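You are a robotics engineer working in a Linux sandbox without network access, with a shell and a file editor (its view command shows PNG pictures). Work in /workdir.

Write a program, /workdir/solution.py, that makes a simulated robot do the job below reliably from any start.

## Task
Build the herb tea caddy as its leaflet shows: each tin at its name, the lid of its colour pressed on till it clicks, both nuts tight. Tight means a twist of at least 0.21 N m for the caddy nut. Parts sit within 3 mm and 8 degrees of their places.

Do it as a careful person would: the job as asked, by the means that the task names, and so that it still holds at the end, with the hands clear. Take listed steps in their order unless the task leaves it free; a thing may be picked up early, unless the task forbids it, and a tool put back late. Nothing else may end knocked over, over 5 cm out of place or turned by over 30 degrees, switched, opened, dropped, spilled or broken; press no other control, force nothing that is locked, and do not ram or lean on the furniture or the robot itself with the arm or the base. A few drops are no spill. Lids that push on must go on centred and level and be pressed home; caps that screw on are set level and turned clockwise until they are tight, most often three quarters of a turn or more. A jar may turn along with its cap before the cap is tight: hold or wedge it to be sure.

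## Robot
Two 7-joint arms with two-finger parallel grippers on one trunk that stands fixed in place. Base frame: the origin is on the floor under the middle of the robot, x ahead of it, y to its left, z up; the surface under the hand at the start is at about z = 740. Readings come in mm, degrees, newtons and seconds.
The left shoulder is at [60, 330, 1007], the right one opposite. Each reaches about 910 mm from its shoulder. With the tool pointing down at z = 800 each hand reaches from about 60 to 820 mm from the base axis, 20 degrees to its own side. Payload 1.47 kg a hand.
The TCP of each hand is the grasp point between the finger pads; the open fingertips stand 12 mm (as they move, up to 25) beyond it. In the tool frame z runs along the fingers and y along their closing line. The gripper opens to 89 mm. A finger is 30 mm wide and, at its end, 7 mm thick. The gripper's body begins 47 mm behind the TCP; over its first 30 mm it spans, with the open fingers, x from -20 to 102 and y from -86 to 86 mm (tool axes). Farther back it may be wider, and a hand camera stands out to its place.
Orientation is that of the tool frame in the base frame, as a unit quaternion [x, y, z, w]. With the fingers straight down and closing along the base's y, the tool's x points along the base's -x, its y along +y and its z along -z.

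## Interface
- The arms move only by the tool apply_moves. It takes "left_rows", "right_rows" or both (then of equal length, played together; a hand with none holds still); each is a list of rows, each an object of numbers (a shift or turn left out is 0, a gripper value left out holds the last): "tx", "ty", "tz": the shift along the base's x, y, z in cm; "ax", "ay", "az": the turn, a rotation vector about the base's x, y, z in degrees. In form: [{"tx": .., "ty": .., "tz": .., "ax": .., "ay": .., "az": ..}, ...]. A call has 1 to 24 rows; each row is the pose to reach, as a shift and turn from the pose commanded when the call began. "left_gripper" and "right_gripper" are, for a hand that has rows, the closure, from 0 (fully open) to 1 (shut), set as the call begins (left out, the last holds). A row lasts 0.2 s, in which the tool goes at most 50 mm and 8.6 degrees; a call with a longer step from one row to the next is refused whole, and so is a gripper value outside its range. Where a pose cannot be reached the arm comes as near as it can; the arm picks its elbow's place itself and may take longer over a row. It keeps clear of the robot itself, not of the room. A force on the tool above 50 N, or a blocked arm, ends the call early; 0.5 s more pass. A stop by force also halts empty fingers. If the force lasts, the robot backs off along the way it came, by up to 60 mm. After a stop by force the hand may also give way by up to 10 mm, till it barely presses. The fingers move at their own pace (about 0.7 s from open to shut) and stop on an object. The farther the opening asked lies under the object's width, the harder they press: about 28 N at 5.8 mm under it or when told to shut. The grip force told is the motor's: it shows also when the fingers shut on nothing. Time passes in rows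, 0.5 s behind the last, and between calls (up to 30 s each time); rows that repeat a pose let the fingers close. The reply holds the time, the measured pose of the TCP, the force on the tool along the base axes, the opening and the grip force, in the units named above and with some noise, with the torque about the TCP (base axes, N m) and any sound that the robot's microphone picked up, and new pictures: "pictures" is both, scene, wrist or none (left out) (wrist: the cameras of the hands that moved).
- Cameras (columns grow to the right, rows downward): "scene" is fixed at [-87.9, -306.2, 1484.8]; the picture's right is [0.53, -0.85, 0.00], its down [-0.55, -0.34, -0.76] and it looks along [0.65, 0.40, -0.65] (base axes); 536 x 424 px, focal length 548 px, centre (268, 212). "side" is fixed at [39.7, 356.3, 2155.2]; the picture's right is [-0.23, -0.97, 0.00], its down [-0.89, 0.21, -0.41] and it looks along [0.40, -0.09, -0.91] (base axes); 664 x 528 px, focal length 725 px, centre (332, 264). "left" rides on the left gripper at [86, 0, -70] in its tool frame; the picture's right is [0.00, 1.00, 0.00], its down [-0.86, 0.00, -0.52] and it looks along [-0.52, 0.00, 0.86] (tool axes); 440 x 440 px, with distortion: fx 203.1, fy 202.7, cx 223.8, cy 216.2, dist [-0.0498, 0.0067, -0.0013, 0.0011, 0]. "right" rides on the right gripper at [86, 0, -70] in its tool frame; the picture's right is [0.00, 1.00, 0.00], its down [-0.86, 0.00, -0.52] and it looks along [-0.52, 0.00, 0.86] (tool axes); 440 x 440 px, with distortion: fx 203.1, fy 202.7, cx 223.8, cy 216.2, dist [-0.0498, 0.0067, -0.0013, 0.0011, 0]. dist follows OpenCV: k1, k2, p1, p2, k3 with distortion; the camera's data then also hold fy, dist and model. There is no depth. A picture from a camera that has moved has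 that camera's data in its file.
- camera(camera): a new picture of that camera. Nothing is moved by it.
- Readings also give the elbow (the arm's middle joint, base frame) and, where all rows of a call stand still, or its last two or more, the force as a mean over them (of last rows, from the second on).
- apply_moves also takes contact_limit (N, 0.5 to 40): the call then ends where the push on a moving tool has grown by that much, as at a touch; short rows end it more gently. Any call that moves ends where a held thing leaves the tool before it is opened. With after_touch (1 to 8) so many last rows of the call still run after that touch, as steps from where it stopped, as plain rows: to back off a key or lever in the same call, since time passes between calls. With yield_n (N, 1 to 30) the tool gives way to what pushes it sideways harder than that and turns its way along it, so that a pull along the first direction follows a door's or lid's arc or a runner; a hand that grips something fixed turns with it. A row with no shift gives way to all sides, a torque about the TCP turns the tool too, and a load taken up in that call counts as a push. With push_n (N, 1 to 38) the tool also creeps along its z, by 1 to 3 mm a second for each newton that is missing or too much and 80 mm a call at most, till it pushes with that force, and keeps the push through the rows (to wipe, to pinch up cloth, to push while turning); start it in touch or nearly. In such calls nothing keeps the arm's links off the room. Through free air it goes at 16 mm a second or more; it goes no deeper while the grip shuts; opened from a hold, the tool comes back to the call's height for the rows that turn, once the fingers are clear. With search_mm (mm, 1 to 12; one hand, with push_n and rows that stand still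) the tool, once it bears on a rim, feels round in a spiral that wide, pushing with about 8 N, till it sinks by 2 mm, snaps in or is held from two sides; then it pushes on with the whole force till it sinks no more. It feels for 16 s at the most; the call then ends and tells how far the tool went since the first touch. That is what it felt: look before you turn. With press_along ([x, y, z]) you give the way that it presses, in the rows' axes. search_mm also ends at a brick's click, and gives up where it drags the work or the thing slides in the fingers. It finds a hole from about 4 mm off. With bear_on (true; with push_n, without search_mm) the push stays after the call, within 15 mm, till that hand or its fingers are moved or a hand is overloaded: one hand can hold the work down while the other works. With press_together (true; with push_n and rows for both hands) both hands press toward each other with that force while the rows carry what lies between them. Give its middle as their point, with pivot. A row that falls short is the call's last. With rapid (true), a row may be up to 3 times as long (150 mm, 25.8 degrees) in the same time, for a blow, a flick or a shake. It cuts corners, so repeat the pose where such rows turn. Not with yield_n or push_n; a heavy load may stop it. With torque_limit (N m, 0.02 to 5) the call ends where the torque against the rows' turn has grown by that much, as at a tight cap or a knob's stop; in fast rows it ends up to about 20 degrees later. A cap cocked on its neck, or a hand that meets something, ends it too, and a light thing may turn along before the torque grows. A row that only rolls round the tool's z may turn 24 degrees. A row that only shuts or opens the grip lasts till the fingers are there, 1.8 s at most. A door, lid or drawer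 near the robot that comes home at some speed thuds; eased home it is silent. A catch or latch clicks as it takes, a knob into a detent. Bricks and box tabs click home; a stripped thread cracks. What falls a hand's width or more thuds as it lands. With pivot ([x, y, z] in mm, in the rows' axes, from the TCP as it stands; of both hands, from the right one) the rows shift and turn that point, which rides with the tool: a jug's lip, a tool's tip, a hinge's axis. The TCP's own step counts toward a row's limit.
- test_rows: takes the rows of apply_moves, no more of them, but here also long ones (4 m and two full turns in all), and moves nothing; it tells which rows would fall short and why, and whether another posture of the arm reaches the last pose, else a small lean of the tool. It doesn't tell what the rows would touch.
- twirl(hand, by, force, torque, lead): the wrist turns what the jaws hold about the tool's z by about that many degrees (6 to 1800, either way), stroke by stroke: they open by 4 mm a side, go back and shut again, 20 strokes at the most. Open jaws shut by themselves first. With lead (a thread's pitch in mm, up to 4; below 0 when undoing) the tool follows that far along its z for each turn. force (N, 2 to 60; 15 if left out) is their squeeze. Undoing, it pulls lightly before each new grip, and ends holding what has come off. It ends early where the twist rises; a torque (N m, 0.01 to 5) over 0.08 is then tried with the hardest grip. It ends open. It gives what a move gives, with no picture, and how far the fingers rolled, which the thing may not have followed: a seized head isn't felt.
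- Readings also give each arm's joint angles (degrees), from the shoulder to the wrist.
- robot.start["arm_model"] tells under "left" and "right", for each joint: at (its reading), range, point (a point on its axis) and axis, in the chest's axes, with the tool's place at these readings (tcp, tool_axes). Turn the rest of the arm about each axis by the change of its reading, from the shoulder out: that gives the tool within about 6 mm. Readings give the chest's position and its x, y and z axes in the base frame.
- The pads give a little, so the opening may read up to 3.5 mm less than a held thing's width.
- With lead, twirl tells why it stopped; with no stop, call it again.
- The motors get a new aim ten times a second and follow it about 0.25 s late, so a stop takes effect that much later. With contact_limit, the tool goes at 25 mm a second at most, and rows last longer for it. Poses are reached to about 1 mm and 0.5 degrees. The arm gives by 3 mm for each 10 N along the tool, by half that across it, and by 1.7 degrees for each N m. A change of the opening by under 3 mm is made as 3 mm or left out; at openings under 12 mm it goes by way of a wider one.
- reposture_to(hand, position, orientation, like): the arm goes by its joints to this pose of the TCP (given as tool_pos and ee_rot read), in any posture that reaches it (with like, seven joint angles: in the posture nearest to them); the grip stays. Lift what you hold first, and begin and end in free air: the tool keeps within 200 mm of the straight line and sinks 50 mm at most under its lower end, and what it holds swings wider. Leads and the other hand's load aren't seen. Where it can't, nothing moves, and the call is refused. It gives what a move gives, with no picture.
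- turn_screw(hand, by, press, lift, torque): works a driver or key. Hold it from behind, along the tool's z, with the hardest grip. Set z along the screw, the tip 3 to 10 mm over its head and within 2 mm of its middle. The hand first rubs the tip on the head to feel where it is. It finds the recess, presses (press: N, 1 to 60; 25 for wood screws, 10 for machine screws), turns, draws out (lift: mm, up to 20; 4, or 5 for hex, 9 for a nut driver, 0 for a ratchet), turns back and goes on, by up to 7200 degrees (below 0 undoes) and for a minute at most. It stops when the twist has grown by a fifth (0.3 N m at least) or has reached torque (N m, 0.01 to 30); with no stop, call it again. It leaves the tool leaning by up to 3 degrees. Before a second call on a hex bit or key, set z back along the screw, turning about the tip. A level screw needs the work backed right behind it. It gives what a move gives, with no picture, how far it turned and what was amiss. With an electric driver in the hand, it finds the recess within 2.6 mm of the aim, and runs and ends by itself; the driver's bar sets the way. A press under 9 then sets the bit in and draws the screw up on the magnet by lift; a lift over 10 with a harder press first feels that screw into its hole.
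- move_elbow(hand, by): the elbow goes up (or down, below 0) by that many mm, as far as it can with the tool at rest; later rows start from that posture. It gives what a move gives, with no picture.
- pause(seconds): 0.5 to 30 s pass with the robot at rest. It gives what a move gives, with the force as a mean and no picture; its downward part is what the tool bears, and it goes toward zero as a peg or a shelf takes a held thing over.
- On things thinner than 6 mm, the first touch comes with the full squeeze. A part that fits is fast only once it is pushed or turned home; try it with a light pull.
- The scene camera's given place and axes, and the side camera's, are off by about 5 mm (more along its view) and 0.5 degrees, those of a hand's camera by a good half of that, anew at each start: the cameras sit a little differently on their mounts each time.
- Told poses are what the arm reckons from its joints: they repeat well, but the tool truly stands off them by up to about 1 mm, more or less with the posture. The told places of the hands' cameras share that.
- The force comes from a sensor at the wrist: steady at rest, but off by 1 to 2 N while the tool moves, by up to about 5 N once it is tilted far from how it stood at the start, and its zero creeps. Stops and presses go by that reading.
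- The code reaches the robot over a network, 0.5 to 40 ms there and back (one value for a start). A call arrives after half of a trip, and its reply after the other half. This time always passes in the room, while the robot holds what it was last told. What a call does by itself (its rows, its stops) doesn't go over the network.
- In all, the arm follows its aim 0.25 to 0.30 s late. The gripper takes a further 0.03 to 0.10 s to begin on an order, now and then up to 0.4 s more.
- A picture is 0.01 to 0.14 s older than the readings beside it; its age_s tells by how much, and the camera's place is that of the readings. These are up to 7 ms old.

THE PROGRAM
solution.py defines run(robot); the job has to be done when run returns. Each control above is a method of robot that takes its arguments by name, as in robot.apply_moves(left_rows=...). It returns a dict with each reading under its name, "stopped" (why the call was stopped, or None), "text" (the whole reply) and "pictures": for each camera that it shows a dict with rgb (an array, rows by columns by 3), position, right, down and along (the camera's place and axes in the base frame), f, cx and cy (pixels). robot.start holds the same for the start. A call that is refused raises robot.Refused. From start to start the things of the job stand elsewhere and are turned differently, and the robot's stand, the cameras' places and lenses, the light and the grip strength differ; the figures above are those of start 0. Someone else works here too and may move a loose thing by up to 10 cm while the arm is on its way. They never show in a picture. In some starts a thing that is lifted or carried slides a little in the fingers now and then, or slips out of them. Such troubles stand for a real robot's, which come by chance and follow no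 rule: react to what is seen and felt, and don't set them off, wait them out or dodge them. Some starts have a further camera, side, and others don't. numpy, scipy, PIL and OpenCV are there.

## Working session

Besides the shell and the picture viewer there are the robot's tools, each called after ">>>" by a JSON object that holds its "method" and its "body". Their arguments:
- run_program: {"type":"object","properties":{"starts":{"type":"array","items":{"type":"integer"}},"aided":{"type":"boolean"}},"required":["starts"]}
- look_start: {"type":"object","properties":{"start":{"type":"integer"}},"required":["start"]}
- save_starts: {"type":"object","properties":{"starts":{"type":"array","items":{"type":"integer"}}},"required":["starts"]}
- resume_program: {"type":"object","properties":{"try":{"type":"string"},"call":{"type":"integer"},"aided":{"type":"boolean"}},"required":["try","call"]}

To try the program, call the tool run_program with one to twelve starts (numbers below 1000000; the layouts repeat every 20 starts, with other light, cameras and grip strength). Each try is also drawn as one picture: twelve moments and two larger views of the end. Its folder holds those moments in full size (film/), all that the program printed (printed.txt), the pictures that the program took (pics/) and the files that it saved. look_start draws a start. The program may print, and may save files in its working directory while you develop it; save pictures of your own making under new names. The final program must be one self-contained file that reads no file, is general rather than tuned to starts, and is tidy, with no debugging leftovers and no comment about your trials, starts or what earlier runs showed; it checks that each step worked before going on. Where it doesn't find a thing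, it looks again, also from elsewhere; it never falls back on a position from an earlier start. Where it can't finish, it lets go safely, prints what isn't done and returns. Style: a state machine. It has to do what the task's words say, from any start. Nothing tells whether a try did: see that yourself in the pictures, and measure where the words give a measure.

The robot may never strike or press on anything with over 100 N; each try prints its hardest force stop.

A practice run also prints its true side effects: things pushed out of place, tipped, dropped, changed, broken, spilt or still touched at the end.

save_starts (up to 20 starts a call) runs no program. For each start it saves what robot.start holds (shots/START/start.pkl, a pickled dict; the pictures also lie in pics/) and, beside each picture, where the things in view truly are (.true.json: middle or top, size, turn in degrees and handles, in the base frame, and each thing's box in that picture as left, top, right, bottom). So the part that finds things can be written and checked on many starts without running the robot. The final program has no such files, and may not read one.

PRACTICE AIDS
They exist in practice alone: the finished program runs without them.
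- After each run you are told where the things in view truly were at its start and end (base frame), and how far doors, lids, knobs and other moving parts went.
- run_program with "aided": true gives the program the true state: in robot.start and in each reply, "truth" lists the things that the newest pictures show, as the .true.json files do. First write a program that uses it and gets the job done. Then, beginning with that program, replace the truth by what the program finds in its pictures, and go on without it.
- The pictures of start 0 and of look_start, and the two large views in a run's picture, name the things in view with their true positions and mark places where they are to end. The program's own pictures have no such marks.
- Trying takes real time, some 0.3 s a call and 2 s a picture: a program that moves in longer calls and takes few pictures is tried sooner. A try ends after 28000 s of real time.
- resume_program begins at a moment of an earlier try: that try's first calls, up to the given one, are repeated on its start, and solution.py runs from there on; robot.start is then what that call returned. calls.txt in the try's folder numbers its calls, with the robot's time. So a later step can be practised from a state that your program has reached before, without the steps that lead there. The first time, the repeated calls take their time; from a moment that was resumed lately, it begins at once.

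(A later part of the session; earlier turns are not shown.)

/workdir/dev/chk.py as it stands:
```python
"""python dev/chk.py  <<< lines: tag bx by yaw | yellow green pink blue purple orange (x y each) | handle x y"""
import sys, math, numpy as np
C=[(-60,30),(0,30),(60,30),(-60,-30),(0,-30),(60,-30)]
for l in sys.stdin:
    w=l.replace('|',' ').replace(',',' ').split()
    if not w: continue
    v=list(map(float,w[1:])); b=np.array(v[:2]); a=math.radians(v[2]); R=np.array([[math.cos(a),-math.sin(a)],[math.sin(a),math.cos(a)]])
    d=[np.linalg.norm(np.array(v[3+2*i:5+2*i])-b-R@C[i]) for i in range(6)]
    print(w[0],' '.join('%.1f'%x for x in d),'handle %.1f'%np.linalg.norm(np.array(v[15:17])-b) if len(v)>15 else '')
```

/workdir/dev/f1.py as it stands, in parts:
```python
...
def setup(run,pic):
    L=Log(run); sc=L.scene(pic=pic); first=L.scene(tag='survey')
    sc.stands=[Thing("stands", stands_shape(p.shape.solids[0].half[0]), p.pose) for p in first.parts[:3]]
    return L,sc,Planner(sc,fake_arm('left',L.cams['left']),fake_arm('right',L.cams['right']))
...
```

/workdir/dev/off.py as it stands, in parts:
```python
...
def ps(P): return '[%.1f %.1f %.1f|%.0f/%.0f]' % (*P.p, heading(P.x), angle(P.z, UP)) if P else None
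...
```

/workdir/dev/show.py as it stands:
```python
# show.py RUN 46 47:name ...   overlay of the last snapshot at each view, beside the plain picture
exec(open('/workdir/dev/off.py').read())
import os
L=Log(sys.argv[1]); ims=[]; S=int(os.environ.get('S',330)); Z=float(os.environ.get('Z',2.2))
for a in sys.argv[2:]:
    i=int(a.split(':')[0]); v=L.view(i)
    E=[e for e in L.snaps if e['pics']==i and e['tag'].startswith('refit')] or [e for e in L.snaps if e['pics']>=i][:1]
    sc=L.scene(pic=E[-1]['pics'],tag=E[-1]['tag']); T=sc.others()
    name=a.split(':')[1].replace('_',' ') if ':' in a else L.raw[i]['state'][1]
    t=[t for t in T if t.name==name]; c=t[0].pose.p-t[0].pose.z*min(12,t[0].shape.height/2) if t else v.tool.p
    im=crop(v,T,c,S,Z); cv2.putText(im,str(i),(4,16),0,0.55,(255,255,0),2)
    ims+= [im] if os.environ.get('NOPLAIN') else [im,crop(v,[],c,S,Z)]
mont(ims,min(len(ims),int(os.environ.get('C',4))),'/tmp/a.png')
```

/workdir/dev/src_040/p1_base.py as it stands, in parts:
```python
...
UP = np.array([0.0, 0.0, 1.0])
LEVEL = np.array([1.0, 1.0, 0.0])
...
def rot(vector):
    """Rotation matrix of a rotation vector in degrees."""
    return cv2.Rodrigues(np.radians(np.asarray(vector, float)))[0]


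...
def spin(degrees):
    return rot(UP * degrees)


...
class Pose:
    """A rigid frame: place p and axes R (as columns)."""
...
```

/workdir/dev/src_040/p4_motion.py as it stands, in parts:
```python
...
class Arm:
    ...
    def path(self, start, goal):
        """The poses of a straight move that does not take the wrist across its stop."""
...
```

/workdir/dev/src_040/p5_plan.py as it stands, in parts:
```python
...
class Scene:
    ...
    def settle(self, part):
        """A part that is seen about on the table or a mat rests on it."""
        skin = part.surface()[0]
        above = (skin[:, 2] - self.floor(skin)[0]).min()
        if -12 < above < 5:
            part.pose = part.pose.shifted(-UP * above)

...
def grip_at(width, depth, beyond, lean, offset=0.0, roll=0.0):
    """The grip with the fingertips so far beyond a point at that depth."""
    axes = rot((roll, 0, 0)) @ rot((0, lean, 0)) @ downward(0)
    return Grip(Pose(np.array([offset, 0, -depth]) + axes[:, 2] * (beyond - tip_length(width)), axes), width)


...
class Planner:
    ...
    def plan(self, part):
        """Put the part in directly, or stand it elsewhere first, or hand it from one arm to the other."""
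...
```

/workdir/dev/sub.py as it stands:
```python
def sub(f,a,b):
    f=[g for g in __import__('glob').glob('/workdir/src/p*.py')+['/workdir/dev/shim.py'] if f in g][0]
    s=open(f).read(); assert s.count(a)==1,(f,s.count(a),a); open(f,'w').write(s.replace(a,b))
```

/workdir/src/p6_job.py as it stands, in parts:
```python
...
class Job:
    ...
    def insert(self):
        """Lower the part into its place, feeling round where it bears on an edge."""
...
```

```bash
cd /workdir; cat dev/shim.py | cut -c1-220; python dev/chk.py <<'E'
140 553 239 18 | 488 248 546 267 602 286 508 192 563 210 621 228 | 553 239
141 558 241 -166 | 623 226 566 211 508 197 610 284 551 270 493 255 | 559 241
142 621 117 21 | 556 124 610 144 667 166 577 66 634 87 688 110 | 620 116
143 557 245 169 | 610 204 552 215 494 227 621 263 563 274 503 285 | 557 245
144 553 214 172 | 608 175 550 184 490 193 618 235 558 244 497 253 | 554 214
146 611 167 -15 | 561 212 620 195 678 179 547 153 605 138 663 122 | 612 167
147 621 292 -89 | 651 353 651 293 652 233 590 352 591 292 593 232 | 621 292
E
```

```text
# ================= development shim =================
import pickle, time, traceback
np.set_printoptions(suppress=True, precision=1, linewidth=200)
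DEV = dict(calls=0, pics=0, log=[], job=None, t0=time.process_time())
def ps(P, tool=False):
    return '[%.1f %.1f %.1f|%.1f/%.1f]' % (*P.p, heading(P.x), 180 - angle(P.z, UP) if tool else angle(P.z, UP))
_ask = Link.ask
def ask(self, control, **a):
    DEV['calls'] += 1
    r = _ask(self, control, **a)
    if control == 'camera':
        DEV['pics'] += 1; DEV['truth'] = r.get('truth')
        if DEV['pics'] == 1: print('TRUTH', str(DEV['truth'])[:300], list(r))
        return r
    if 'left_tool_pos' in r:
        n = a.get('hand') or ('left' if 'left_rows' in a else 'right')
        extra = [l for l in r['text'].split('\n') if not l.startswith(('clock', 'left_', 'right_', 'chest', 'left j', 'right j'))]
        extra = '|'.join(extra).replace("the force on the tool changed by as much as was asked; the commanded pose now lies on the row's line, as far along as the tool got", 'TOUCH')
        P = Pose(r[n + '_tool_pos'], Rotation.from_quat(r[n + '_ee_rot']).as_matrix())
        J = np.array(r[n + '_joint angles']); DEV['J'] = np.maximum(DEV.get('J', 0), np.abs(J))
        if np.abs(J[[0, 2, 4, 6]]).max() > 160 or control == 'reposture_to': extra += ' J%s' % J.round()
        opts = {k: (round(v, 2) if isinstance(v, float) else v) for k, v in a.items() if not k.endswith('_rows') and k != 'press_along'}
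        print('      #%d %s n%d %s -> %s F%s T%.2f g%.1f/%.0f %s' % (DEV['calls'], n[0], len(a.get(n + '_rows', ())), opts or '', ps(P, True), r[n + '_force'], r[n + '_wrist_torque'][2], r[n + '_finger_gap'], r[n + '_fin
    return r
Link.ask = ask
_look = Arm.look
def look(self):
    v = _look(self); v.index = DEV['pics']; v.gap = self.gap
    DEV['log'].append(dict(kind='view', index=v.index, call=DEV['calls'], arm=self.name, tool=(v.tool.p, v.tool.R), gap=self.gap, truth=DEV['truth'], held=self.held and (self.held.name, self.hold.p, self.hold.R), state=D
    return v
Arm.look = look
def snap(tag):
    j = DEV['job']; sc = j.scene
    T = [(t.name, t.pose.p, t.pose.R) for t in (sc.box, sc.leaflet, *sc.parts, *sc.mats) if t.pose]
    cams = {a.name: dict(mount=(a.camera.mount.p, a.camera.mount.R), focal=a.camera.focal, centre=a.camera.centre, dist=a.camera.dist, balance=a.camera.balance) for a in (j.left, j.right)}
    DEV['log'].append(dict(kind='snap', tag=tag, pics=DEV['pics'], call=DEV['calls'], things=T, cams=cams, part=j.part.name))
_refit = Scene.refit
def refit(self, thing, views, slack, starts=(), axes=np.eye(3), enough=SURE, least=FOUND):
    before = thing.pose
    DEV['log'].append(dict(kind='refit', name=thing.name, before=(before.p, before.R), views=[v.index for v in views], slack=slack, axes=axes))
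    ok = _refit(self, thing, views, slack, starts, axes, enough, least)
    e, c = evidence(thing, views[-1:], self.others(thing))
    print('    refit %s v%d(%d) %s e%.2f c%.2f d%s r%s -> %s' % (thing.name, views[-1].index, len(views), 'ok' if ok else 'FAIL', e, c, (thing.pose.p - before.p) @ axes, rotvec(thing.pose.R @ before.R.T) @ axes, ps(thing
    snap('refit ' + thing.name)
    return oracle(thing, before, ok, views[-1], self.others(thing))
NAMES = {'herb caddy box': 'box', 'chamomile tin': 'yellow tin', 'mint tin': 'green tin', 'horchata tin': 'pink tin', 'aniseed tin': 'blue tin', 'guayusa tin': 'purple tin', 'verbena tin': 'orange tin', 'caddy handle': '
def entries(t):
    if isinstance(t, dict):
        return [t] if 'centre' in t else [e for v in t.values() for e in entries(v)]
    return [e for v in t for e in entries(v)] if isinstance(t, (list, tuple)) else []
def oracle(thing, before, ok, view, others):
    n = thing.name.replace('first ', '').replace('second ', '')
    E = [e for e in entries(DEV.get('truth')) if NAMES.get(e['name'], e['name'].replace('tin lid', 'lid')) == n]
    if not E: return ok
    q = min(E, key=lambda e: norm(e['centre'] - thing.middle)); c = np.array(q['centre'], float)
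    if n == 'box':
        DEV['bias'] = (thing.pose.p - c - UP * 15) if ok and norm(thing.pose.p - c - UP * 15) < 4 else DEV.get('bias', 0)
        print('        true box d%s yaw%.1f' % (thing.pose.p - c - UP * 15, wrap(heading(thing.pose.x) - q['yaw'], 180))); return ok
    d = thing.middle - c; dt = thing.tilt - q['tilt']
    dy = 0 if thing.shape.round else wrap(heading(thing.pose.x) - q['yaw'], 180)
    bad = not ok or norm(d * LEVEL) > 3.2 or abs(d[2]) > 3 or abs(dt) > 4
    print('        true %s d%s tilt%.0f(%d) yaw%.1f %s' % (n, d, dt, q['tilt'], dy, 'MISS' if bad else ''))
    if not (ORACLE and bad) or q['tilt'] > 40 or norm(thing.at(before).middle - c) > 15: return ok
    DEV.setdefault('miss', []).append('%s/%s' % (n, DEV['states'][-1][0]))
    flat = swing(before.z, UP) @ before.R; flat = flat if thing.shape.round else spin(-wrap(heading(flat[:, 0]) - q['yaw'], 180)) @ flat
    held = DEV['job'].arm.held is thing
    axes = [view.tool.y * s for s in SIGNS] if held else [spin(a)[:, 0] for a in range(0, 360, 15)]
    P = [Pose(c + R[:, 2] * thing.shape.height / 2, R) for R in (rot(a * q['tilt']) @ flat for a in axes)]
    thing.pose = max(P, key=lambda p: merit(thing.at(p), [view], others))
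    return True
_grip = Arm.grip
def grip(self, gap):
    state = DEV.get('states', [[0]])[-1][0]
    if EXTRA and state in ('release', 'set_down') and gap > 0: self.look()
    _grip(self, gap)
    if EXTRA and state == 'pick' and gap == 0: self.look()
Arm.grip = grip
Scene.refit = refit
_find = Scene.find
def find(self, thing, views, *a):
    t = time.process_time(); ok = _find(self, thing, views, *a)
    print('    find %s %s' % (thing.name, 'e%.2f c%.2f ' % evidence(thing, views, self.others(thing)) + ps(thing.pose) if ok else 'NONE'), '%.0fs' % (time.process_time() - t))
    return ok
Scene.find = find
_flip = Scene.try_flipped
def try_flipped(self, part, views):
    trial, others, before = part.at(part.flipped), self.others(part), part.pose
    fit([trial], views, others, RESTING, COARSE)
    a, b = evidence(part, views, others), evidence(trial, views, others); _flip(self, part, views)
    print('    flip? %s as is e%.2f c%.2f flipped e%.2f c%.2f %s' % (part.name, *a, *b, 'FLIPPED' if part.pose is not before else ''))
Scene.try_flipped = try_flipped
_plan = Planner.plan
def plan(self, part):
    t = time.process_time(); p = _plan(self, part)
    if not p: print('    plan %s NONE' % part.name); return p
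    tool = part.pose @ p.grip
    print('    plan %s %s tool %s tw%.0f slack%.0f pitch%.0f gap%.0f spot %s %.1fs' % (part.name, p.arm.name, ps(tool, True), p.arm.twist(tool), p.arm.slack(tool), angle(p.grip.z, -UP), p.gap, p.spot and ps(p.spot), time
    return p
Planner.plan = plan
class Stop(BaseException): pass
def wrap_state(name):
    f = getattr(Job, name)
    def g(self):
        print('  %s: %s  (call %d, pic %d, clock %.0f, cpu %.0f)' % (name.upper(), self.part.name, DEV['calls'], DEV['pics'], self.link.reply['clock'], time.process_time() - DEV['t0']))
        DEV.setdefault('states', []).append((name, self.part.name))
        if name == 'choose' and STOP_AFTER and (STOP_AFTER == 'survey' or any(p.done and p.name == STOP_AFTER for p in self.scene.parts)): raise Stop
        try:
            return f(self)
        except (ArithmeticError, AttributeError, TypeError, ValueError, LookupError) as e:
            print(traceback.format_exc()); DEV.setdefault('troubles', []).append(traceback.format_exc()[-200:]); raise Trouble('BUG')
        except Trouble as e:
            print('  !!TROUBLE', e); DEV.setdefault('troubles', []).append('%s/%s: %s' % (self.part.name, name, str(e)[:70])); raise
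        finally:
            snap(name)
    g.__name__ = name
    setattr(Job, name, g)
if DROP:
    _carry = Job.carry
    def carry(self):
        part, arm = self.part, self.arm
        rng = DEV.setdefault('rng', np.random.default_rng(int(abs(self.scene.box.pose.p[1]) * 10 + self.scene.box.pose.p[0] * 1000)))
        if hasattr(part, 'dropped') or not any(w in part.name for w in DROP.split(',')): return _carry(self)
        part.dropped = True
        goal = self.plan.spot or self.scene.target(part)
        p = arm.aim.p + (goal.p - arm.aim.p) * LEVEL * rng.uniform(0, 0.5) + UP * 28
        p[0] = max(p[0], 540)
        way = arm.leaning(p, 0) + spin(rng.uniform(0, 360))[:, 0] * math.tan(math.radians(rng.uniform(15, 50))) + 0.2 * arm.radial(p)
        try: arm.move(arm.drawn_in(arm.posed(p, unit(way), arm.twist(arm.aim))))
        except Trouble: pass
        print('   DROPPING', part.name, ps(part.pose)); DEV.setdefault('troubles', []).append('DROP')
        arm.held = None; arm.grip(FULL_GAP); arm.held = part
        raise Trouble('dropped')
    Job.carry = carry
if ORACLE or DROP:
    MOST_TROUBLES = 5
    _finish = Job.finish
    def finish(self):
        if self.part.done: return _finish(self)
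        DEV.setdefault('skipped', []).append(self.part.name)
        for p in self.scene.parts:
            if p is self.part or p.tin is self.part: p.done, p.seat = True, None
        self.inspected = True
        return self.choose
    Job.finish = finish
for _n in STATES: wrap_state(_n)
_init = Job.__init__
def init(self, robot):
    _init(self, robot); DEV['job'] = self
    if ONLY:
        self.inspected = 'lid' not in ONLY
        for p in self.scene.parts: p.done = not any(w in p.name for w in ONLY.split(','))
Job.__init__ = init
_run = run
def run(robot):
    try:
        _run(robot)
    except Stop:
        pass
    except Exception:
        print(traceback.format_exc()); DEV.setdefault('troubles', []).append(traceback.format_exc()[-400:])
    pickle.dump(DEV['log'], open('log.pkl', 'wb'))
    j = DEV['job']
    for a in (j.left, j.right):
        print('mount', a.name, a.camera.mount.p)
    print(' ' * 2600)
    print('J', DEV.get('J'), 'rss %d MB' % (__import__('resource').getrusage(0).ru_maxrss / 1024))
    print('SUMMARY calls %d pics %d clock %.0f cpu %.0f searches %d; skipped %s; miss %s; not done %s; troubles %s' % (DEV['calls'], DEV['pics'], j.link.reply['clock'], time.process_time() - DEV['t0'], sum(s[0] == 'searc
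140 1.7 2.3 1.2 2.8 0.9 1.9 handle 0.0
141 0.6 1.2 1.0 1.2 0.3 0.8 handle 1.0
142 1.8 1.0 0.9 2.0 3.0 0.5 handle 1.4
143 0.2 0.9 1.6 0.6 0.5 1.2 handle 0.0
144 1.0 1.2 0.7 1.5 0.9 1.2 handle 1.0
146 0.5 1.6 1.9 1.8 1.8 1.9 handle 1.0
147 1.2 0.5 0.5 0.5 0.5 1.1 handle 0.0
```

```bash
cd /workdir; W=170 ./lg 040_start142 'INSPECT' 40 | cut -c1-170; echo; W=170 ./lg 040_start140 'INSPECT' 40 | cut -c1-170; grep -n "CENTRE" runs/040_start14*/printed.txt | cut -c1-120
```

```text
INSPECT: handle  (t 974)
#562 l n4 {gr0.0} -> [624.2 115.0 939.7|-100.7/0.3] F[1.0, 0.3, 0.2] T0.00 g88.7/0 
#564 l n22 {gr0.0} -> [624.5 114.6 940.0|52.1/0.1] F[1.4, 0.5, 0.2] T-0.01 g88.7/0 
#565 l n2 {gr0.0} -> [623.8 114.1 939.3|58.7/0.1] F[1.1, 0.7, 0.6] T-0.01 g88.7/0 
refit box v117(1) ok e0.86 c0.85 d[-0.3  0.6 -0. ] r[-0.  0. -0.] -> [623.9 115.3 789.7|21.2/0.0]
true box d[-0.1  0.3  0.7] yaw0.2
refit box v117(2) ok e0.83 c0.84 d[ 0.2 -0.3 -0. ] r[ 0.  -0.   0.1] -> [624.1 115.0 789.7|21.3/0.0]
true box d[ 0.1 -0.   0.7] yaw0.3
refit pink lid v117(2) ok e0.79 c0.36 d[-0.2 -0.3 -0.1] r[ 0. -0. -0.] -> [671.5 163.8 818.8|156.3/0.1]
true pink lid d[ 0.5 -0.2  0.8] tilt0(0) yaw0.0 
refit green lid v117(2) ok e0.84 c0.93 d[-0.1  0.1 -0.1] r[ 0.  0. -0.] -> [615.1 143.4 818.8|-158.8/0.1]
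true green lid d[0.1 0.4 0.8] tilt0(0) yaw0.0 
refit yellow lid v117(2) ok e0.89 c0.97 d[-0.2  0.1 -0. ] r[ 0.   0.1 -0. ] -> [558.6 122.2 818.9|-158.7/0.2]
true yellow lid d[0.5 0.2 0.9] tilt0(0) yaw0.0 
refit orange lid v117(2) ok e0.84 c0.89 d[ 0.1 -0.1 -0.2] r[-0. -0. -0.] -> [692.2 107.0 818.7|111.4/0.1]
refit purple lid v117(2) ok e0.86 c0.80 d[ 1.6 -0.5 -0.1] r[ 0.  0. -0.] -> [636.1 86.0 818.8|-113.6/0.0]
true purple lid d[0.1 1.  0.8] tilt0(0) yaw0.0 
refit blue lid v117(2) ok e0.76 c0.85 d[ 0.8  0.4 -0.1] r[-0.  0.  0.] -> [580.9 63.1 818.8|66.2/0.0]
true blue lid d[-0.1  0.1  0.8] tilt0(0) yaw0.0 
CENTRE: pink lid  (t 982)
#567 l n13 {gr0.39} -> [671.7 163.3 870.7|-23.8/0.2] F[1.1, 0.4, 0.4] T0.00 g53.6/0 
refit box v118(1) ok e0.74 c0.93 d[-0.4  0.   0. ] r[-0.   0.  -0.1] -> [623.7 115.0 789.7|21.1/0.0]
true box d[-0.3 -0.   0.7] yaw0.1
#569 l n2  -> [670.8 163.9 860.2|-23.7/0.2] F[0.8, 0.1, 0.1] T0.00 g53.6/0 
#570 l n8 {cl4} -> [671.3 164.0 830.1|-23.7/0.2] F[1.2, 0.4, 0.5] T-0.01 g53.6/0 
#571 l n2 {gr1.0} -> [671.4 164.1 830.1|-24.1/0.0] F[1.1, 0.7, 0.3] T-0.01 g48.8/27 
#572 l n3 {cl3} -> [669.5 164.7 830.2|-24.1/0.1] F[1.2, 0.2, 0.4] T-0.02 g48.8/28 
#573 l n2 {gr0.39} -> [669.5 164.7 830.2|-24.1/0.1] F[1.2, 0.3, 0.2] T-0.02 g53.6/0 
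#574 l n7  -> [668.7 164.6 900.1|-24.1/0.1] F[1.3, 0.5, 0.5] T-0.01 g53.6/0 
INSPECT: pink lid  (t 995)
#575 l n12 {gr0.0} -> [623.5 114.9 939.6|-100.7/0.4] F[1.6, 0.0, 0.6] T-0.01 g88.7/0 
#577 l n22 {gr0.0} -> [623.5 115.4 939.6|52.1/0.0] F[1.3, 0.4, 0.3] T0.00 g88.7/0 
#578 l n2 {gr0.0} -> [624.0 114.9 939.5|59.0/0.0] F[1.3, 0.2, 0.5] T-0.02 g88.7/0 
refit box v120(1) ok e0.85 c0.88 d[ 0.1 -0.1 -0. ] r[-0.  0.  0.] -> [623.9 114.9 789.7|21.2/0.0]
true box d[-0.1 -0.1  0.7] yaw0.2
refit box v120(2) ok e0.85 c0.88 d[ 0.1 -0.  -0. ] r[-0.  0. -0.] -> [623.9 114.8 789.7|21.2/0.0]
true box d[-0.1 -0.2  0.7] yaw0.2
refit pink lid v120(2) ok e0.93 c0.85 d[ 0.5  0.2 -0. ] r[ 0. -0. -0.] -> [669.5 164.6 818.8|21.2/0.0]
true pink lid d[0.5 0.6 0.8] tilt0(0) yaw0.0 
refit green lid v120(2) ok e0.81 c0.92 d[-0.1 -0.1 -0.1] r[ 0.  0. -0.] -> [614.9 143.2 818.8|-158.9/0.1]

INSPECT: handle  (t 826)
#467 l n22 {gr0.0} -> [555.2 237.2 939.5|-90.4/0.1] F[-0.3, -0.3, 0.2] T0.00 g88.8/0 
#468 l n1 {gr0.0} -> [555.1 237.1 939.5|-90.4/0.1] F[-0.2, -0.3, 0.1] T0.00 g88.8/0 
#470 l n22 {gr0.0} -> [554.3 237.1 939.7|62.5/0.1] F[0.0, -0.3, 0.0] T0.00 g88.8/0 
#471 l n2 {gr0.0} -> [554.3 237.0 939.7|69.1/0.1] F[-0.1, 0.1, 0.3] T0.00 g88.8/0 
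refit box v100(1) ok e0.92 c0.88 d[ 0.1  0.4 -0. ] r[-0.  -0.  -0.1] -> [554.8 237.6 789.7|18.1/0.0]
true box d[-0.2  0.6  0.7] yaw0.1
refit box v100(2) ok e0.83 c0.88 d[ 0.1 -0.4 -0. ] r[-0.  -0.   0.1] -> [554.8 237.2 789.7|18.2/0.0]
true box d[-0.2  0.2  0.7] yaw0.2
refit pink lid v100(2) ok e0.84 c0.97 d[-0.1 -0.4 -0.1] r[ 0. -0.  0.] -> [605.4 283.3 818.8|-116.7/0.0]
true pink lid d[0.4 0.3 0.8] tilt0(0) yaw0.0 
refit green lid v100(2) ok e0.81 c0.93 d[ 0.4  0.6 -0.2] r[ 0.  0. -0.] -> [547.0 265.5 818.7|-161.7/0.1]
true green lid d[-0.   0.5  0.7] tilt0(0) yaw0.0 
refit yellow lid v100(2) ok e0.86 c0.96 d[ 1.1 -0.4 -0.1] r[ 0.   0.1 -0. ] -> [491.7 245.9 818.8|-161.8/0.2]
true yellow lid d[ 0.7 -0.1  0.8] tilt0(0) yaw0.0 
refit orange lid v100(2) ok e0.80 c1.00 d[ 0.1  0.2 -0.2] r[-0.  -0.1 -0. ] -> [622.1 226.3 818.7|108.1/0.1]
refit purple lid v100(2) ok e0.82 c0.82 d[-0.1 -0.1 -0.1] r[-0. -0.  0.] -> [565.9 208.3 818.8|153.3/0.0]
true purple lid d[-0.1  0.3  0.8] tilt0(0) yaw0.0 
refit blue lid v100(2) ok e0.72 c0.84 d[ 0.2 -0.3 -0.2] r[-0.  0.  0.] -> [508.8 190.3 818.7|-116.9/0.1]
true blue lid d[0.7 0.3 0.7] tilt0(0) yaw0.0 
CENTRE: pink lid  (t 838)
#473 l n4 {gr0.39} -> [605.5 283.1 870.6|63.3/0.3] F[0.0, 0.0, 0.4] T0.01 g54.0/0 
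refit box v101(1) ok e0.84 c0.86 d[-0.3 -0.3 -0. ] r[-0.  -0.  -0.1] -> [554.5 236.9 789.7|18.1/0.0]
true box d[-0.5 -0.1  0.7] yaw0.1
#475 l n2  -> [604.8 283.3 860.2|63.3/0.3] F[0.0, -0.2, 0.0] T0.01 g54.0/0 
#476 l n8 {cl4} -> [605.4 282.8 829.8|63.3/0.3] F[-0.2, 0.0, 0.4] T0.01 g54.0/0 
#477 l n2 {gr1.0} -> [605.4 283.2 830.6|63.3/0.3] F[-0.1, 0.0, 0.3] T0.00 g48.8/28 
#478 l n4 {cl3} -> [602.5 284.3 830.7|63.3/0.3] F[-0.1, 0.0, 0.1] T0.00 g48.8/27 
#479 l n2 {gr0.39} -> [602.5 284.3 830.7|63.3/0.3] F[-0.1, -0.2, -0.1] T0.00 g54.4/0 
#480 l n7  -> [602.2 284.4 900.6|63.3/0.3] F[0.0, -0.1, 0.1] T0.00 g54.4/0 
INSPECT: pink lid  (t 850)
#481 l n22 {gr0.0} -> [554.3 236.6 939.7|-90.8/0.2] F[-0.1, -0.2, 0.1] T0.00 g88.3/0 
#482 l n1 {gr0.0} -> [554.5 236.6 939.8|-90.6/0.3] F[-0.2, -0.2, 0.4] T0.00 g88.3/0 
#484 l n22 {gr0.0} -> [554.7 237.0 940.1|62.5/0.0] F[0.3, -0.2, -0.1] T0.00 g88.3/0 
#485 l n2 {gr0.0} -> [554.7 237.0 940.0|69.3/0.0] F[-0.1, -0.3, 0.0] T0.00 g88.3/0 
refit box v103(1) ok e0.89 c0.89 d[ 0.2  0.7 -0. ] r[ 0. -0.  0.] -> [554.7 237.6 789.7|18.2/0.0]
true box d[-0.3  0.6  0.7] yaw0.2
refit box v103(2) ok e0.83 c0.89 d[ 0.  -0.3 -0. ] r[ 0.  -0.   0.1] -> [554.8 237.3 789.7|18.2/0.0]
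true box d[-0.2  0.3  0.7] yaw0.2
refit pink lid v103(2) ok e0.82 c0.96 d[ 0.5  0.  -0.1] r[ 0. -0.  0.] -> [602.9 284.6 818.8|18.2/0.0]
runs/040_start140/printed.txt:915:  CENTRE: pink lid  (call 472, pic 100, clock 838, cpu 158)
runs/040_start140/printed.txt:945:  CENTRE: yellow lid  (call 486, pic 103, clock 862, cpu 159)
runs/040_start140/printed.txt:975:  CENTRE: purple lid  (call 500, pic 106, clock 886, cpu 160)
runs/040_start141/printed.txt:375:  CENTRE: yellow tin  (call 196, pic 46, clock 376, cpu 125)
runs/040_start141/printed.txt:929:  CENTRE: green lid  (call 484, pic 99, clock 828, cpu 141)
runs/040_start141/printed.txt:959:  CENTRE: orange lid  (call 498, pic 102, clock 851, cpu 142)
runs/040_start141/printed.txt:989:  CENTRE: purple lid  (call 512, pic 105, clock 874, cpu 143)
runs/040_start141/printed.txt:1019:  CENTRE: blue lid  (call 526, pic 108, clock 897, cpu 144)
runs/040_start142/printed.txt:1054:  CENTRE: pink lid  (call 566, pic 117, clock 982, cpu 147)
runs/040_start142/printed.txt:1083:  CENTRE: orange lid  (call 579, pic 120, clock 1004, cpu 148)
runs/040_start142/printed.txt:1112:  CENTRE: green lid  (call 592, pic 123, clock 1026, cpu 149)
runs/040_start142/printed.txt:1142:  CENTRE: blue lid  (call 606, pic 126, clock 1050, cpu 150)
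runs/040_start143/printed.txt:448:  CENTRE: purple tin  (call 227, pic 56, clock 437, cpu 126)
runs/040_start143/printed.txt:855:  CENTRE: yellow lid  (call 436, pic 93, clock 760, cpu 137)
runs/040_start143/printed.txt:884:  CENTRE: orange lid  (call 449, pic 96, clock 782, cpu 138)
runs/040_start143/printed.txt:913:  CENTRE: purple lid  (call 462, pic 99, clock 805, cpu 139)
runs/040_start143/printed.txt:942:  CENTRE: blue lid  (call 475, pic 102, clock 828, cpu 140)
runs/040_start144/printed.txt:793:  CENTRE: yellow lid  (call 390, pic 85, clock 672, cpu 143)
runs/040_start144/printed.txt:822:  CENTRE: orange lid  (call 403, pic 88, clock 694, cpu 144)
runs/040_start144/printed.txt:851:  CENTRE: purple lid  (call 416, pic 91, clock 716, cpu 145)
runs/040_start146/printed.txt:561:  CENTRE: blue tin  (call 290, pic 69, clock 552, cpu 149)
runs/040_start146/printed.txt:940:  CENTRE: pink lid  (call 489, pic 102, clock 862, cpu 161)
runs/040_start146/printed.txt:969:  CENTRE: yellow lid  (call 502, pic 105, clock 884, cpu 162)
runs/040_start147/printed.txt:909:  CENTRE: green lid  (call 452, pic 100, clock 805, cpu 166)
runs/040_start147/printed.txt:938:  CENTRE: purple lid  (call 465, pic 103, clock 826, cpu 167)
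runs/040_start147/printed.txt:967:  CENTRE: blue lid  (call 478, pic 106, clock 849, cpu 168)
```

```bash
cd /workdir; sed -n 288,333p runs/040_start142/printed.txt | cut -c1-190; NOPLAIN=1 S=330 Z=3 C=4 python dev/show.py 040_start142 "39:green tin" "40:green tin" "41:green tin" "44:green tin"
```

```text
  PICK: green tin  (call 156, pic 38, clock 310, cpu 122)
      #157 r n4  -> [799.3 -188.7 828.5|-1.1/17.6] F[0.1, -0.1, 0.4] T0.02 g66.1/0 
      #158 r n10 {'contact_limit': 4} -> [811.3 -189.0 791.2|-1.1/17.6] F[0.3, -0.1, 0.3] T0.02 g66.1/0 
    refit green tin v39(17) ok e0.56 c0.93 d[0.4 0.2 0.9] r[ 0.3  1.1 -0.1] -> [823.2 -189.6 804.8|-1.5/15.6]
        true green tin d[-0.8 -0.8  1.9] tilt1(15) yaw0.0 
    refit green tin v39(1) ok e0.68 c0.87 d[0. 0. 0.] r[0. 0. 0.] -> [823.2 -189.6 804.0|-1.5/15.6]
        true green tin d[-0.8 -0.8  1.1] tilt1(15) yaw0.0 
      #160 r n2 {'right_gripper': 1.0} -> [811.4 -189.5 790.9|-1.0/17.8] F[0.1, -0.1, 0.3] T0.02 g45.5/27 
  LIFT: green tin  (call 160, pic 39, clock 317, cpu 123)
      #161 r n2  -> [811.3 -189.5 795.4|-1.0/17.8] F[0.3, 0.3, -0.8] T0.00 g45.5/28 
      #162 r n7  -> [811.4 -189.3 860.9|-1.0/17.3] F[0.2, 0.0, -0.4] T0.02 g46.1/28 
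  CARRY: green tin  (call 162, pic 39, clock 320, cpu 123)
  AIM: green tin  (call 162, pic 39, clock 320, cpu 123)
      #163 r n12  -> [589.9 -36.2 854.1|30.2/33.3] F[0.8, -0.9, 0.2] T0.11 g46.1/28 
    refit green tin v40(1) ok e0.28 c0.57 d[0. 0. 0.] r[0. 0. 0.] -> [596.9 -32.1 869.6|-149.9/0.2]
        true green tin d[-5.1 -2.2 14.6] tilt-4(4) yaw0.0 MISS
  SET_DOWN: green tin  (call 164, pic 40, clock 323, cpu 123)
      #165 r n3  -> [590.2 -36.9 809.8|30.1/33.3] F[0.6, -0.7, 0.2] T0.08 g46.1/29 
      #166 r n15 {'contact_limit': 3} -> [590.5 -36.6 800.7|30.1/33.4] F[0.9, -0.5, 1.3] T0.09 g46.1/28 stopped in row 6 (right hand): TOUCH
      #167 r n12 {'contact_limit': 3} -> [590.2 -36.5 800.7|30.0/33.4] F[1.2, -0.2, 1.4] T0.08 g46.1/28 stopped in row 3 (right hand): TOUCH
      #168 r n12 {'contact_limit': 3} -> [590.2 -36.4 800.7|30.2/33.3] F[0.7, -0.6, 1.0] T0.10 g46.1/28 stopped in row 3 (right hand): TOUCH
  !!TROUBLE something is in the way on the spot
green tin: something is in the way on the spot
  RECOVER: green tin  (call 168, pic 40, clock 328, cpu 123)
      #169 r n3  -> [590.0 -36.7 874.3|30.1/33.3] F[0.6, -0.7, 0.2] T0.08 g46.1/28 
  CARRY: green tin  (call 169, pic 40, clock 329, cpu 123)
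  SET_ASIDE: green tin  (call 169, pic 40, clock 329, cpu 123)
  AIM: green tin  (call 169, pic 40, clock 329, cpu 123)
      #170 r n8  -> [490.4 -27.0 854.7|30.1/33.3] F[1.0, -0.8, 0.3] T0.11 g46.1/28 
    refit green tin v41(1) ok e0.47 c0.37 d[-3.3 -0.1  8.8] r[0.  1.1 0. ] -> [499.1 -21.9 861.1|-150.0/1.1]
        true green tin d[-2.3 -1.6  6.1] tilt-3(4) yaw0.0 MISS
      #172 r n7  -> [488.0 -28.2 863.7|30.1/32.4] F[0.5, -0.7, 0.2] T0.08 g46.1/28 
    refit green tin v42(1) ok e0.64 c0.36 d[-5.  -0.1  8. ] r[0. 0. 0.] -> [496.8 -22.9 860.5|-150.0/0.3]
        true green tin d[-2.1 -1.8 -3.5] tilt-4(4) yaw0.0 MISS
      #174 r n5  -> [488.0 -28.4 873.3|29.9/32.0] F[0.7, -0.9, 0.1] T0.10 g46.1/28 
    refit green tin v43(1) ok e0.60 c0.37 d[-3.1  0.   5.2] r[-0.   1.8 -0. ] -> [496.9 -23.0 864.0|-150.1/1.7]
        true green tin d[ -2.4  -0.6 -10. ] tilt-2(4) yaw0.0 MISS
      #176 r n7  -> [488.4 -28.5 879.3|29.8/30.4] F[1.1, -0.7, 0.1] T0.09 g46.1/28 
    refit green tin v44(1) ok e0.62 c0.40 d[-0.1  0.  -0.2] r[-0.   0.2 -0. ] -> [496.9 -23.3 869.8|-150.0/0.4]
        true green tin d[-2.  -1.1 -9.2] tilt-5(5) yaw0.0 MISS
  SET_DOWN: green tin  (call 177, pic 44, clock 337, cpu 123)
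      #178 r n3  -> [488.4 -28.4 834.2|29.8/30.2] F[0.6, -0.6, 0.2] T0.06 g46.1/28 
      #179 r n15 {'contact_limit': 3} -> [489.0 -27.2 801.6|29.8/30.5] F[0.2, -0.8, 0.9] T0.07 g46.1/28 stopped in row 15 (right hand): TOUCH
      #180 r n2 {'right_gripper': 0.26} -> [488.7 -27.4 801.6|30.1/29.9] F[0.7, -0.8, 0.6] T0.08 g65.5/0 
      #181 r n7  -> [458.2 -45.0 862.3|30.0/30.1] F[0.5, -0.7, 1.1] T0.08 g65.5/0 
    refit green tin v45(1) ok e0.45 c0.96 d[ 0.8  0.  -0. ] r[-0.  0.  0.] -> [497.8 -23.0 800.0|-150.0/0.0]
```

View /tmp/a.png

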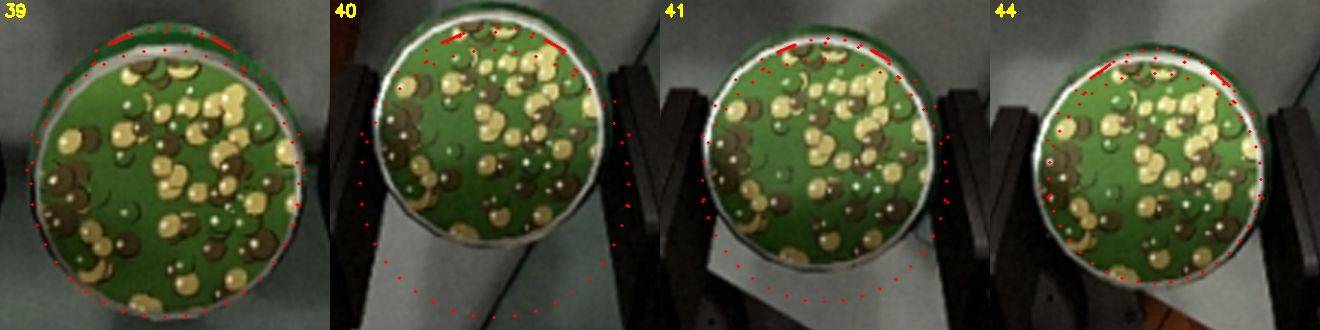

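```bash
cd /workdir; for r in 140 142; do f=runs/040_start$r/printed.txt; n=$(grep -n "LOCATE: handle" $f | head -1 | cut -d: -f1); sed -n "$((n-18)),$n p" $f | grep -v "true " | cut -c1-150; grep -E "refit box|true box" $f | tail -12 | cut -c1-140; done
```

```text
      #511 l n22 {'left_gripper': 0.0} -> [553.9 237.3 939.3|62.6/0.3] F[-0.2, 0.0, 0.0] T0.01 g88.8/0 
      #512 l n2 {'left_gripper': 0.0} -> [554.4 237.3 939.5|69.4/0.2] F[-0.1, 0.1, 0.4] T0.01 g88.8/0 
    refit box v109(1) ok e0.90 c0.87 d[ 0.8 -0.2 -0. ] r[ 0. -0. -0.] -> [555.1 237.3 789.7|18.1/0.0]
    refit box v109(2) ok e0.89 c0.88 d[-0.1 -0.1 -0. ] r[ 0. -0. -0.] -> [554.9 237.2 789.7|18.1/0.0]
    refit pink lid v109(2) ok e0.84 c0.96 d[-0.1 -0.1 -0. ] r[ 0. -0. -0.] -> [603.1 284.3 818.8|18.1/0.1]
    refit green lid v109(2) ok e0.80 c0.94 d[ 0. -0. -0.] r[ 0.  0. -0.] -> [547.2 265.3 818.6|-161.7/0.2]
    refit yellow lid v109(2) ok e0.87 c0.97 d[ 0.  -0.1 -0. ] r[0.  0.1 0. ] -> [489.3 246.7 818.6|18.1/0.2]
    refit orange lid v109(2) ok e0.80 c1.00 d[-0.   0.  -0.1] r[ 0. -0. -0.] -> [622.2 226.3 818.5|108.0/0.2]
    refit purple lid v109(2) ok e0.81 c0.84 d[ 0.   0.3 -0.1] r[0. 0. 0.] -> [564.3 209.0 818.6|18.1/0.0]
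    refit blue lid v109(2) ok e0.71 c0.82 d[ 0.  -0.  -0.1] r[-0.  0.  0.] -> [508.8 190.3 818.5|-116.9/0.2]
  CHOOSE: purple lid  (call 513, pic 109, clock 907, cpu 161)
  LOCATE: handle  (call 513, pic 109, clock 907, cpu 161)
    refit box v117(1) ok e0.81 c0.78 d[ 0.1 -0.6 -0. ] r[-0.  -0.   0.2] -> [554.7 237.2 789.7|18.1/0.0]
        true box d[-0.3  0.2  0.7] yaw0.1
    refit box v118(1) ok e0.80 c0.80 d[ 0.   0.1 -0. ] r[-0.  -0.   0.1] -> [554.8 237.3 789.7|18.2/0.0]
        true box d[-0.2  0.3  0.7] yaw0.2
    refit box v121(1) ok e0.90 c0.94 d[-0.6 -0.4 -0. ] r[-0.  0.  0.] -> [554.1 236.8 789.7|18.2/0.0]
        true box d[-0.9 -0.2  0.7] yaw0.2
    refit box v122(1) ok e0.75 c0.90 d[-0.   1.5 -0. ] r[ 0.  -0.   0.4] -> [554.1 238.3 789.7|18.6/0.0]
        true box d[0.1 0.3 0.7] yaw-0.4
    refit box v125(1) ok e0.92 c0.67 d[-0. -0. -0.] r[-0.  -0.   0.2] -> [554.0 238.3 789.7|18.8/0.0]
        true box d[0.  0.3 0.7] yaw-0.2
    refit box v126(1) ok e0.82 c0.68 d[-0.6  0.6 -0. ] r[ 0.  -0.  -0.6] -> [553.5 238.9 789.7|18.2/0.0]
        true box d[ 0.5 -0.1  0.7] yaw0.2
      #618 l n22 {'left_gripper': 0.0} -> [624.3 115.6 939.6|52.2/0.3] F[1.4, 0.4, 0.3] T-0.01 g88.7/0 
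      #619 l n2 {'left_gripper': 0.0} -> [624.4 115.0 939.7|59.1/0.3] F[1.9, 0.4, 0.5] T0.00 g88.7/0 
    refit box v129(1) ok e0.83 c0.87 d[-0.1  0.2 -0. ] r[ 0. -0.  0.] -> [624.2 115.4 789.7|21.2/0.0]
    refit box v129(2) ok e0.80 c0.88 d[-0.1 -0.3 -0. ] r[0.  0.  0.1] -> [624.1 115.1 789.7|21.3/0.0]
    refit pink lid v129(2) ok e0.91 c0.60 d[-0.1  0.2 -0. ] r[ 0. -0.  0.] -> [669.5 165.1 818.7|21.3/0.1]
    refit green lid v129(2) ok e0.84 c0.95 d[-0.1 -0.  -0.1] r[ 0.  0. -0.] -> [612.7 142.9 818.5|21.3/0.1]
    refit yellow lid v129(2) ok e0.89 c0.97 d[-0.2  0.1 -0.1] r[ 0.   0.1 -0. ] -> [558.4 122.2 818.6|-158.7/0.6]
    refit orange lid v129(2) ok e0.84 c0.97 d[ 0.  -0.  -0.1] r[-0.  -0.1 -0. ] -> [690.8 108.9 818.0|21.3/0.2]
    refit purple lid v129(2) ok e0.84 c0.80 d[-0.2 -0.1 -0.1] r[-0.  0.  0.] -> [636.0 85.9 818.3|-113.6/0.0]
    refit blue lid v129(2) ok e0.75 c0.86 d[-0.  -0.7 -0.1] r[-0.  0. -0.] -> [579.1 64.7 818.4|21.3/0.0]
  CHOOSE: blue lid  (call 620, pic 129, clock 1073, cpu 150)
  LOCATE: handle  (call 620, pic 129, clock 1073, cpu 150)
    refit box v132(1) ok e0.84 c0.82 d[-0.1 -0.2 -0. ] r[-0. -0. -0.] -> [624.0 114.8 789.7|21.2/0.0]
        true box d[ 0.  -0.2  0.7] yaw0.2
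    refit box v133(1) ok e0.83 c0.80 d[ 0.1 -0.3 -0. ] r[-0. -0. -0.] -> [624.1 114.6 789.7|21.2/0.0]
        true box d[ 0.1 -0.4  0.7] yaw0.2
    refit box v136(1) ok e0.89 c0.94 d[-0.6  0.6  0. ] r[ 0.  -0.  -0.1] -> [623.5 115.2 789.7|21.0/0.0]
        true box d[-0.5  0.2  0.7] yaw0.0
    refit box v137(1) ok e0.75 c0.90 d[-1.   1.5  0. ] r[0.  0.  0.9] -> [622.5 116.7 789.7|21.9/0.0]
        true box d[-0.5  0.7  0.7] yaw-0.1
    refit box v140(1) ok e0.94 c0.69 d[ 0.2 -0.5 -0. ] r[ 0.  -0.   0.2] -> [622.7 116.1 789.7|22.1/0.0]
        true box d[-0.3  0.1  0.7] yaw0.1
    refit box v141(1) ok e0.83 c0.85 d[-1.4  0.8 -0. ] r[ 0. -0. -1.] -> [621.3 117.0 789.7|21.0/0.0]
        true box d[ 0.3 -0.   0.7] yaw0.0
```

```bash
cd /workdir; export OMP_NUM_THREADS=1 OPENBLAS_NUM_THREADS=1; cat > dev/c1.py <<'E'
exec(open('/workdir/dev/f1.py').read())
L,sc,pl=setup('040_start145',35)
print('box',ps(sc.box.pose),'leaflet',ps(sc.leaflet.pose),[ps(m.pose) for m in sc.mats])
part=[p for p in sc.parts if p.name=='green tin'][0]
for p in sc.parts:
    if p is not part and not p.name.endswith('divider'): p.pose=None
for p in sc.parts[:4]: p.done=True
sh=pl.helper.shoulder
for d in (700,740,770,800,820,840,860,880):
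    row=[]
    for yaw in range(0,360,30):
        m=sh*LEVEL+spin(5)[:,0]*d+UP*763
        R=spin(5+yaw)@rot((0,90,0)); part.pose=Pose(m+R[:,2]*30,R); sc.settle(part)
        p=pl.plan(part)
        row.append('  -  ' if not p else '%s%3.0f%s'%(p.arm.name[0],p.cost,'s' if p.spot else 'h'))
    print(d,' '.join(row),flush=True)
E
time python dev/c1.py
```

```text
box [575.2 186.0 789.7|153/0] leaflet [793.8 251.9 744.0|3/0] ['[578.1 508.8 748.6|-0/0]', '[584.9 -98.3 750.4|0/0]']
700 r  0h r  0h r  1h r 49s r 42s r 42s r 45s r 42s r 42s r 49s r  1h r  4h
740 r  9h r  4h r  4h r 90s r 42s r 42s r 42s r 42s r 42s r 90s r  4h r  4h
770   -   r 16h r  4h r  5h r 42s r 42s r 42s r 42s r 42s r  5h r  4h r 16h
800   -     -     -     -   r 92s r 42s r 42s r 42s r 92s   -     -     -  
820   -     -     -     -   r 95s r 42s r 42s r 42s r 95s   -     -     -  
840   -     -     -     -     -   r 42s r 42s r 42s   -     -     -     -  
860   -     -     -     -     -   r 46s r 42s r 46s   -     -     -     -  
880   -     -     -     -     -   r 58s r 47s r 58s   -     -     -     -  
real	0m19.728s
user	0m19.670s
sys	0m0.048s
```

```bash
cd /workdir; export OMP_NUM_THREADS=1 OPENBLAS_NUM_THREADS=1; cat > /tmp/e.py <<'E'
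import sys; sys.path.insert(0,'dev')
from sub import sub
sub('p5',"""        grips += [(abs(lean), grip_at(width, 46, 10, s * 90 + lean)) for s in SIGNS for lean in leans]
""","""        grips += [(abs(lean), grip_at(width, 46, 10 - max(0, lean - 8) / 8, s * (90 + lean)))
                  for s in SIGNS for lean in range(-8, 49, 8)]
""")
sub('p6',"* LEVEL) > 1.9 and","* LEVEL) > 1.7 and")
E
python /tmp/e.py; time python dev/c1.py
```

```text
box [575.2 186.0 789.7|153/0] leaflet [793.8 251.9 744.0|3/0] ['[578.1 508.8 748.6|-0/0]', '[584.9 -98.3 750.4|0/0]']
700 r  0h r  0h r  1h r 49s r 42s r 42s r 45s r 42s r 42s r 49s r  1h r  4h
740 r  9h r  4h r  4h r 90s r 42s r 42s r 42s r 42s r 42s r 90s r  4h r  4h
770 r 19h r 16h r  4h r  5h r 42s r 42s r 42s r 42s r 42s r  5h r  4h r 16h
800 r 22h r 27h r 28h   -   r 92s r 42s r 42s r 42s r 92s   -   r 28h r 27h
820 r 30h r 32h r 45h   -   r 95s r 42s r 42s r 42s r 95s   -   r 45h r 32h
840 r 42h r 43h   -     -     -   r 42s r 42s r 42s   -     -     -   r 43h
860 r 48h r 57h   -     -     -   r 46s r 42s r 46s   -     -     -   r 57h
880 r 61h r 74h   -     -     -   r 58s r 47s r 58s   -     -     -   r 74h
real	0m21.025s
user	0m20.975s
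sys	0m0.028s
```

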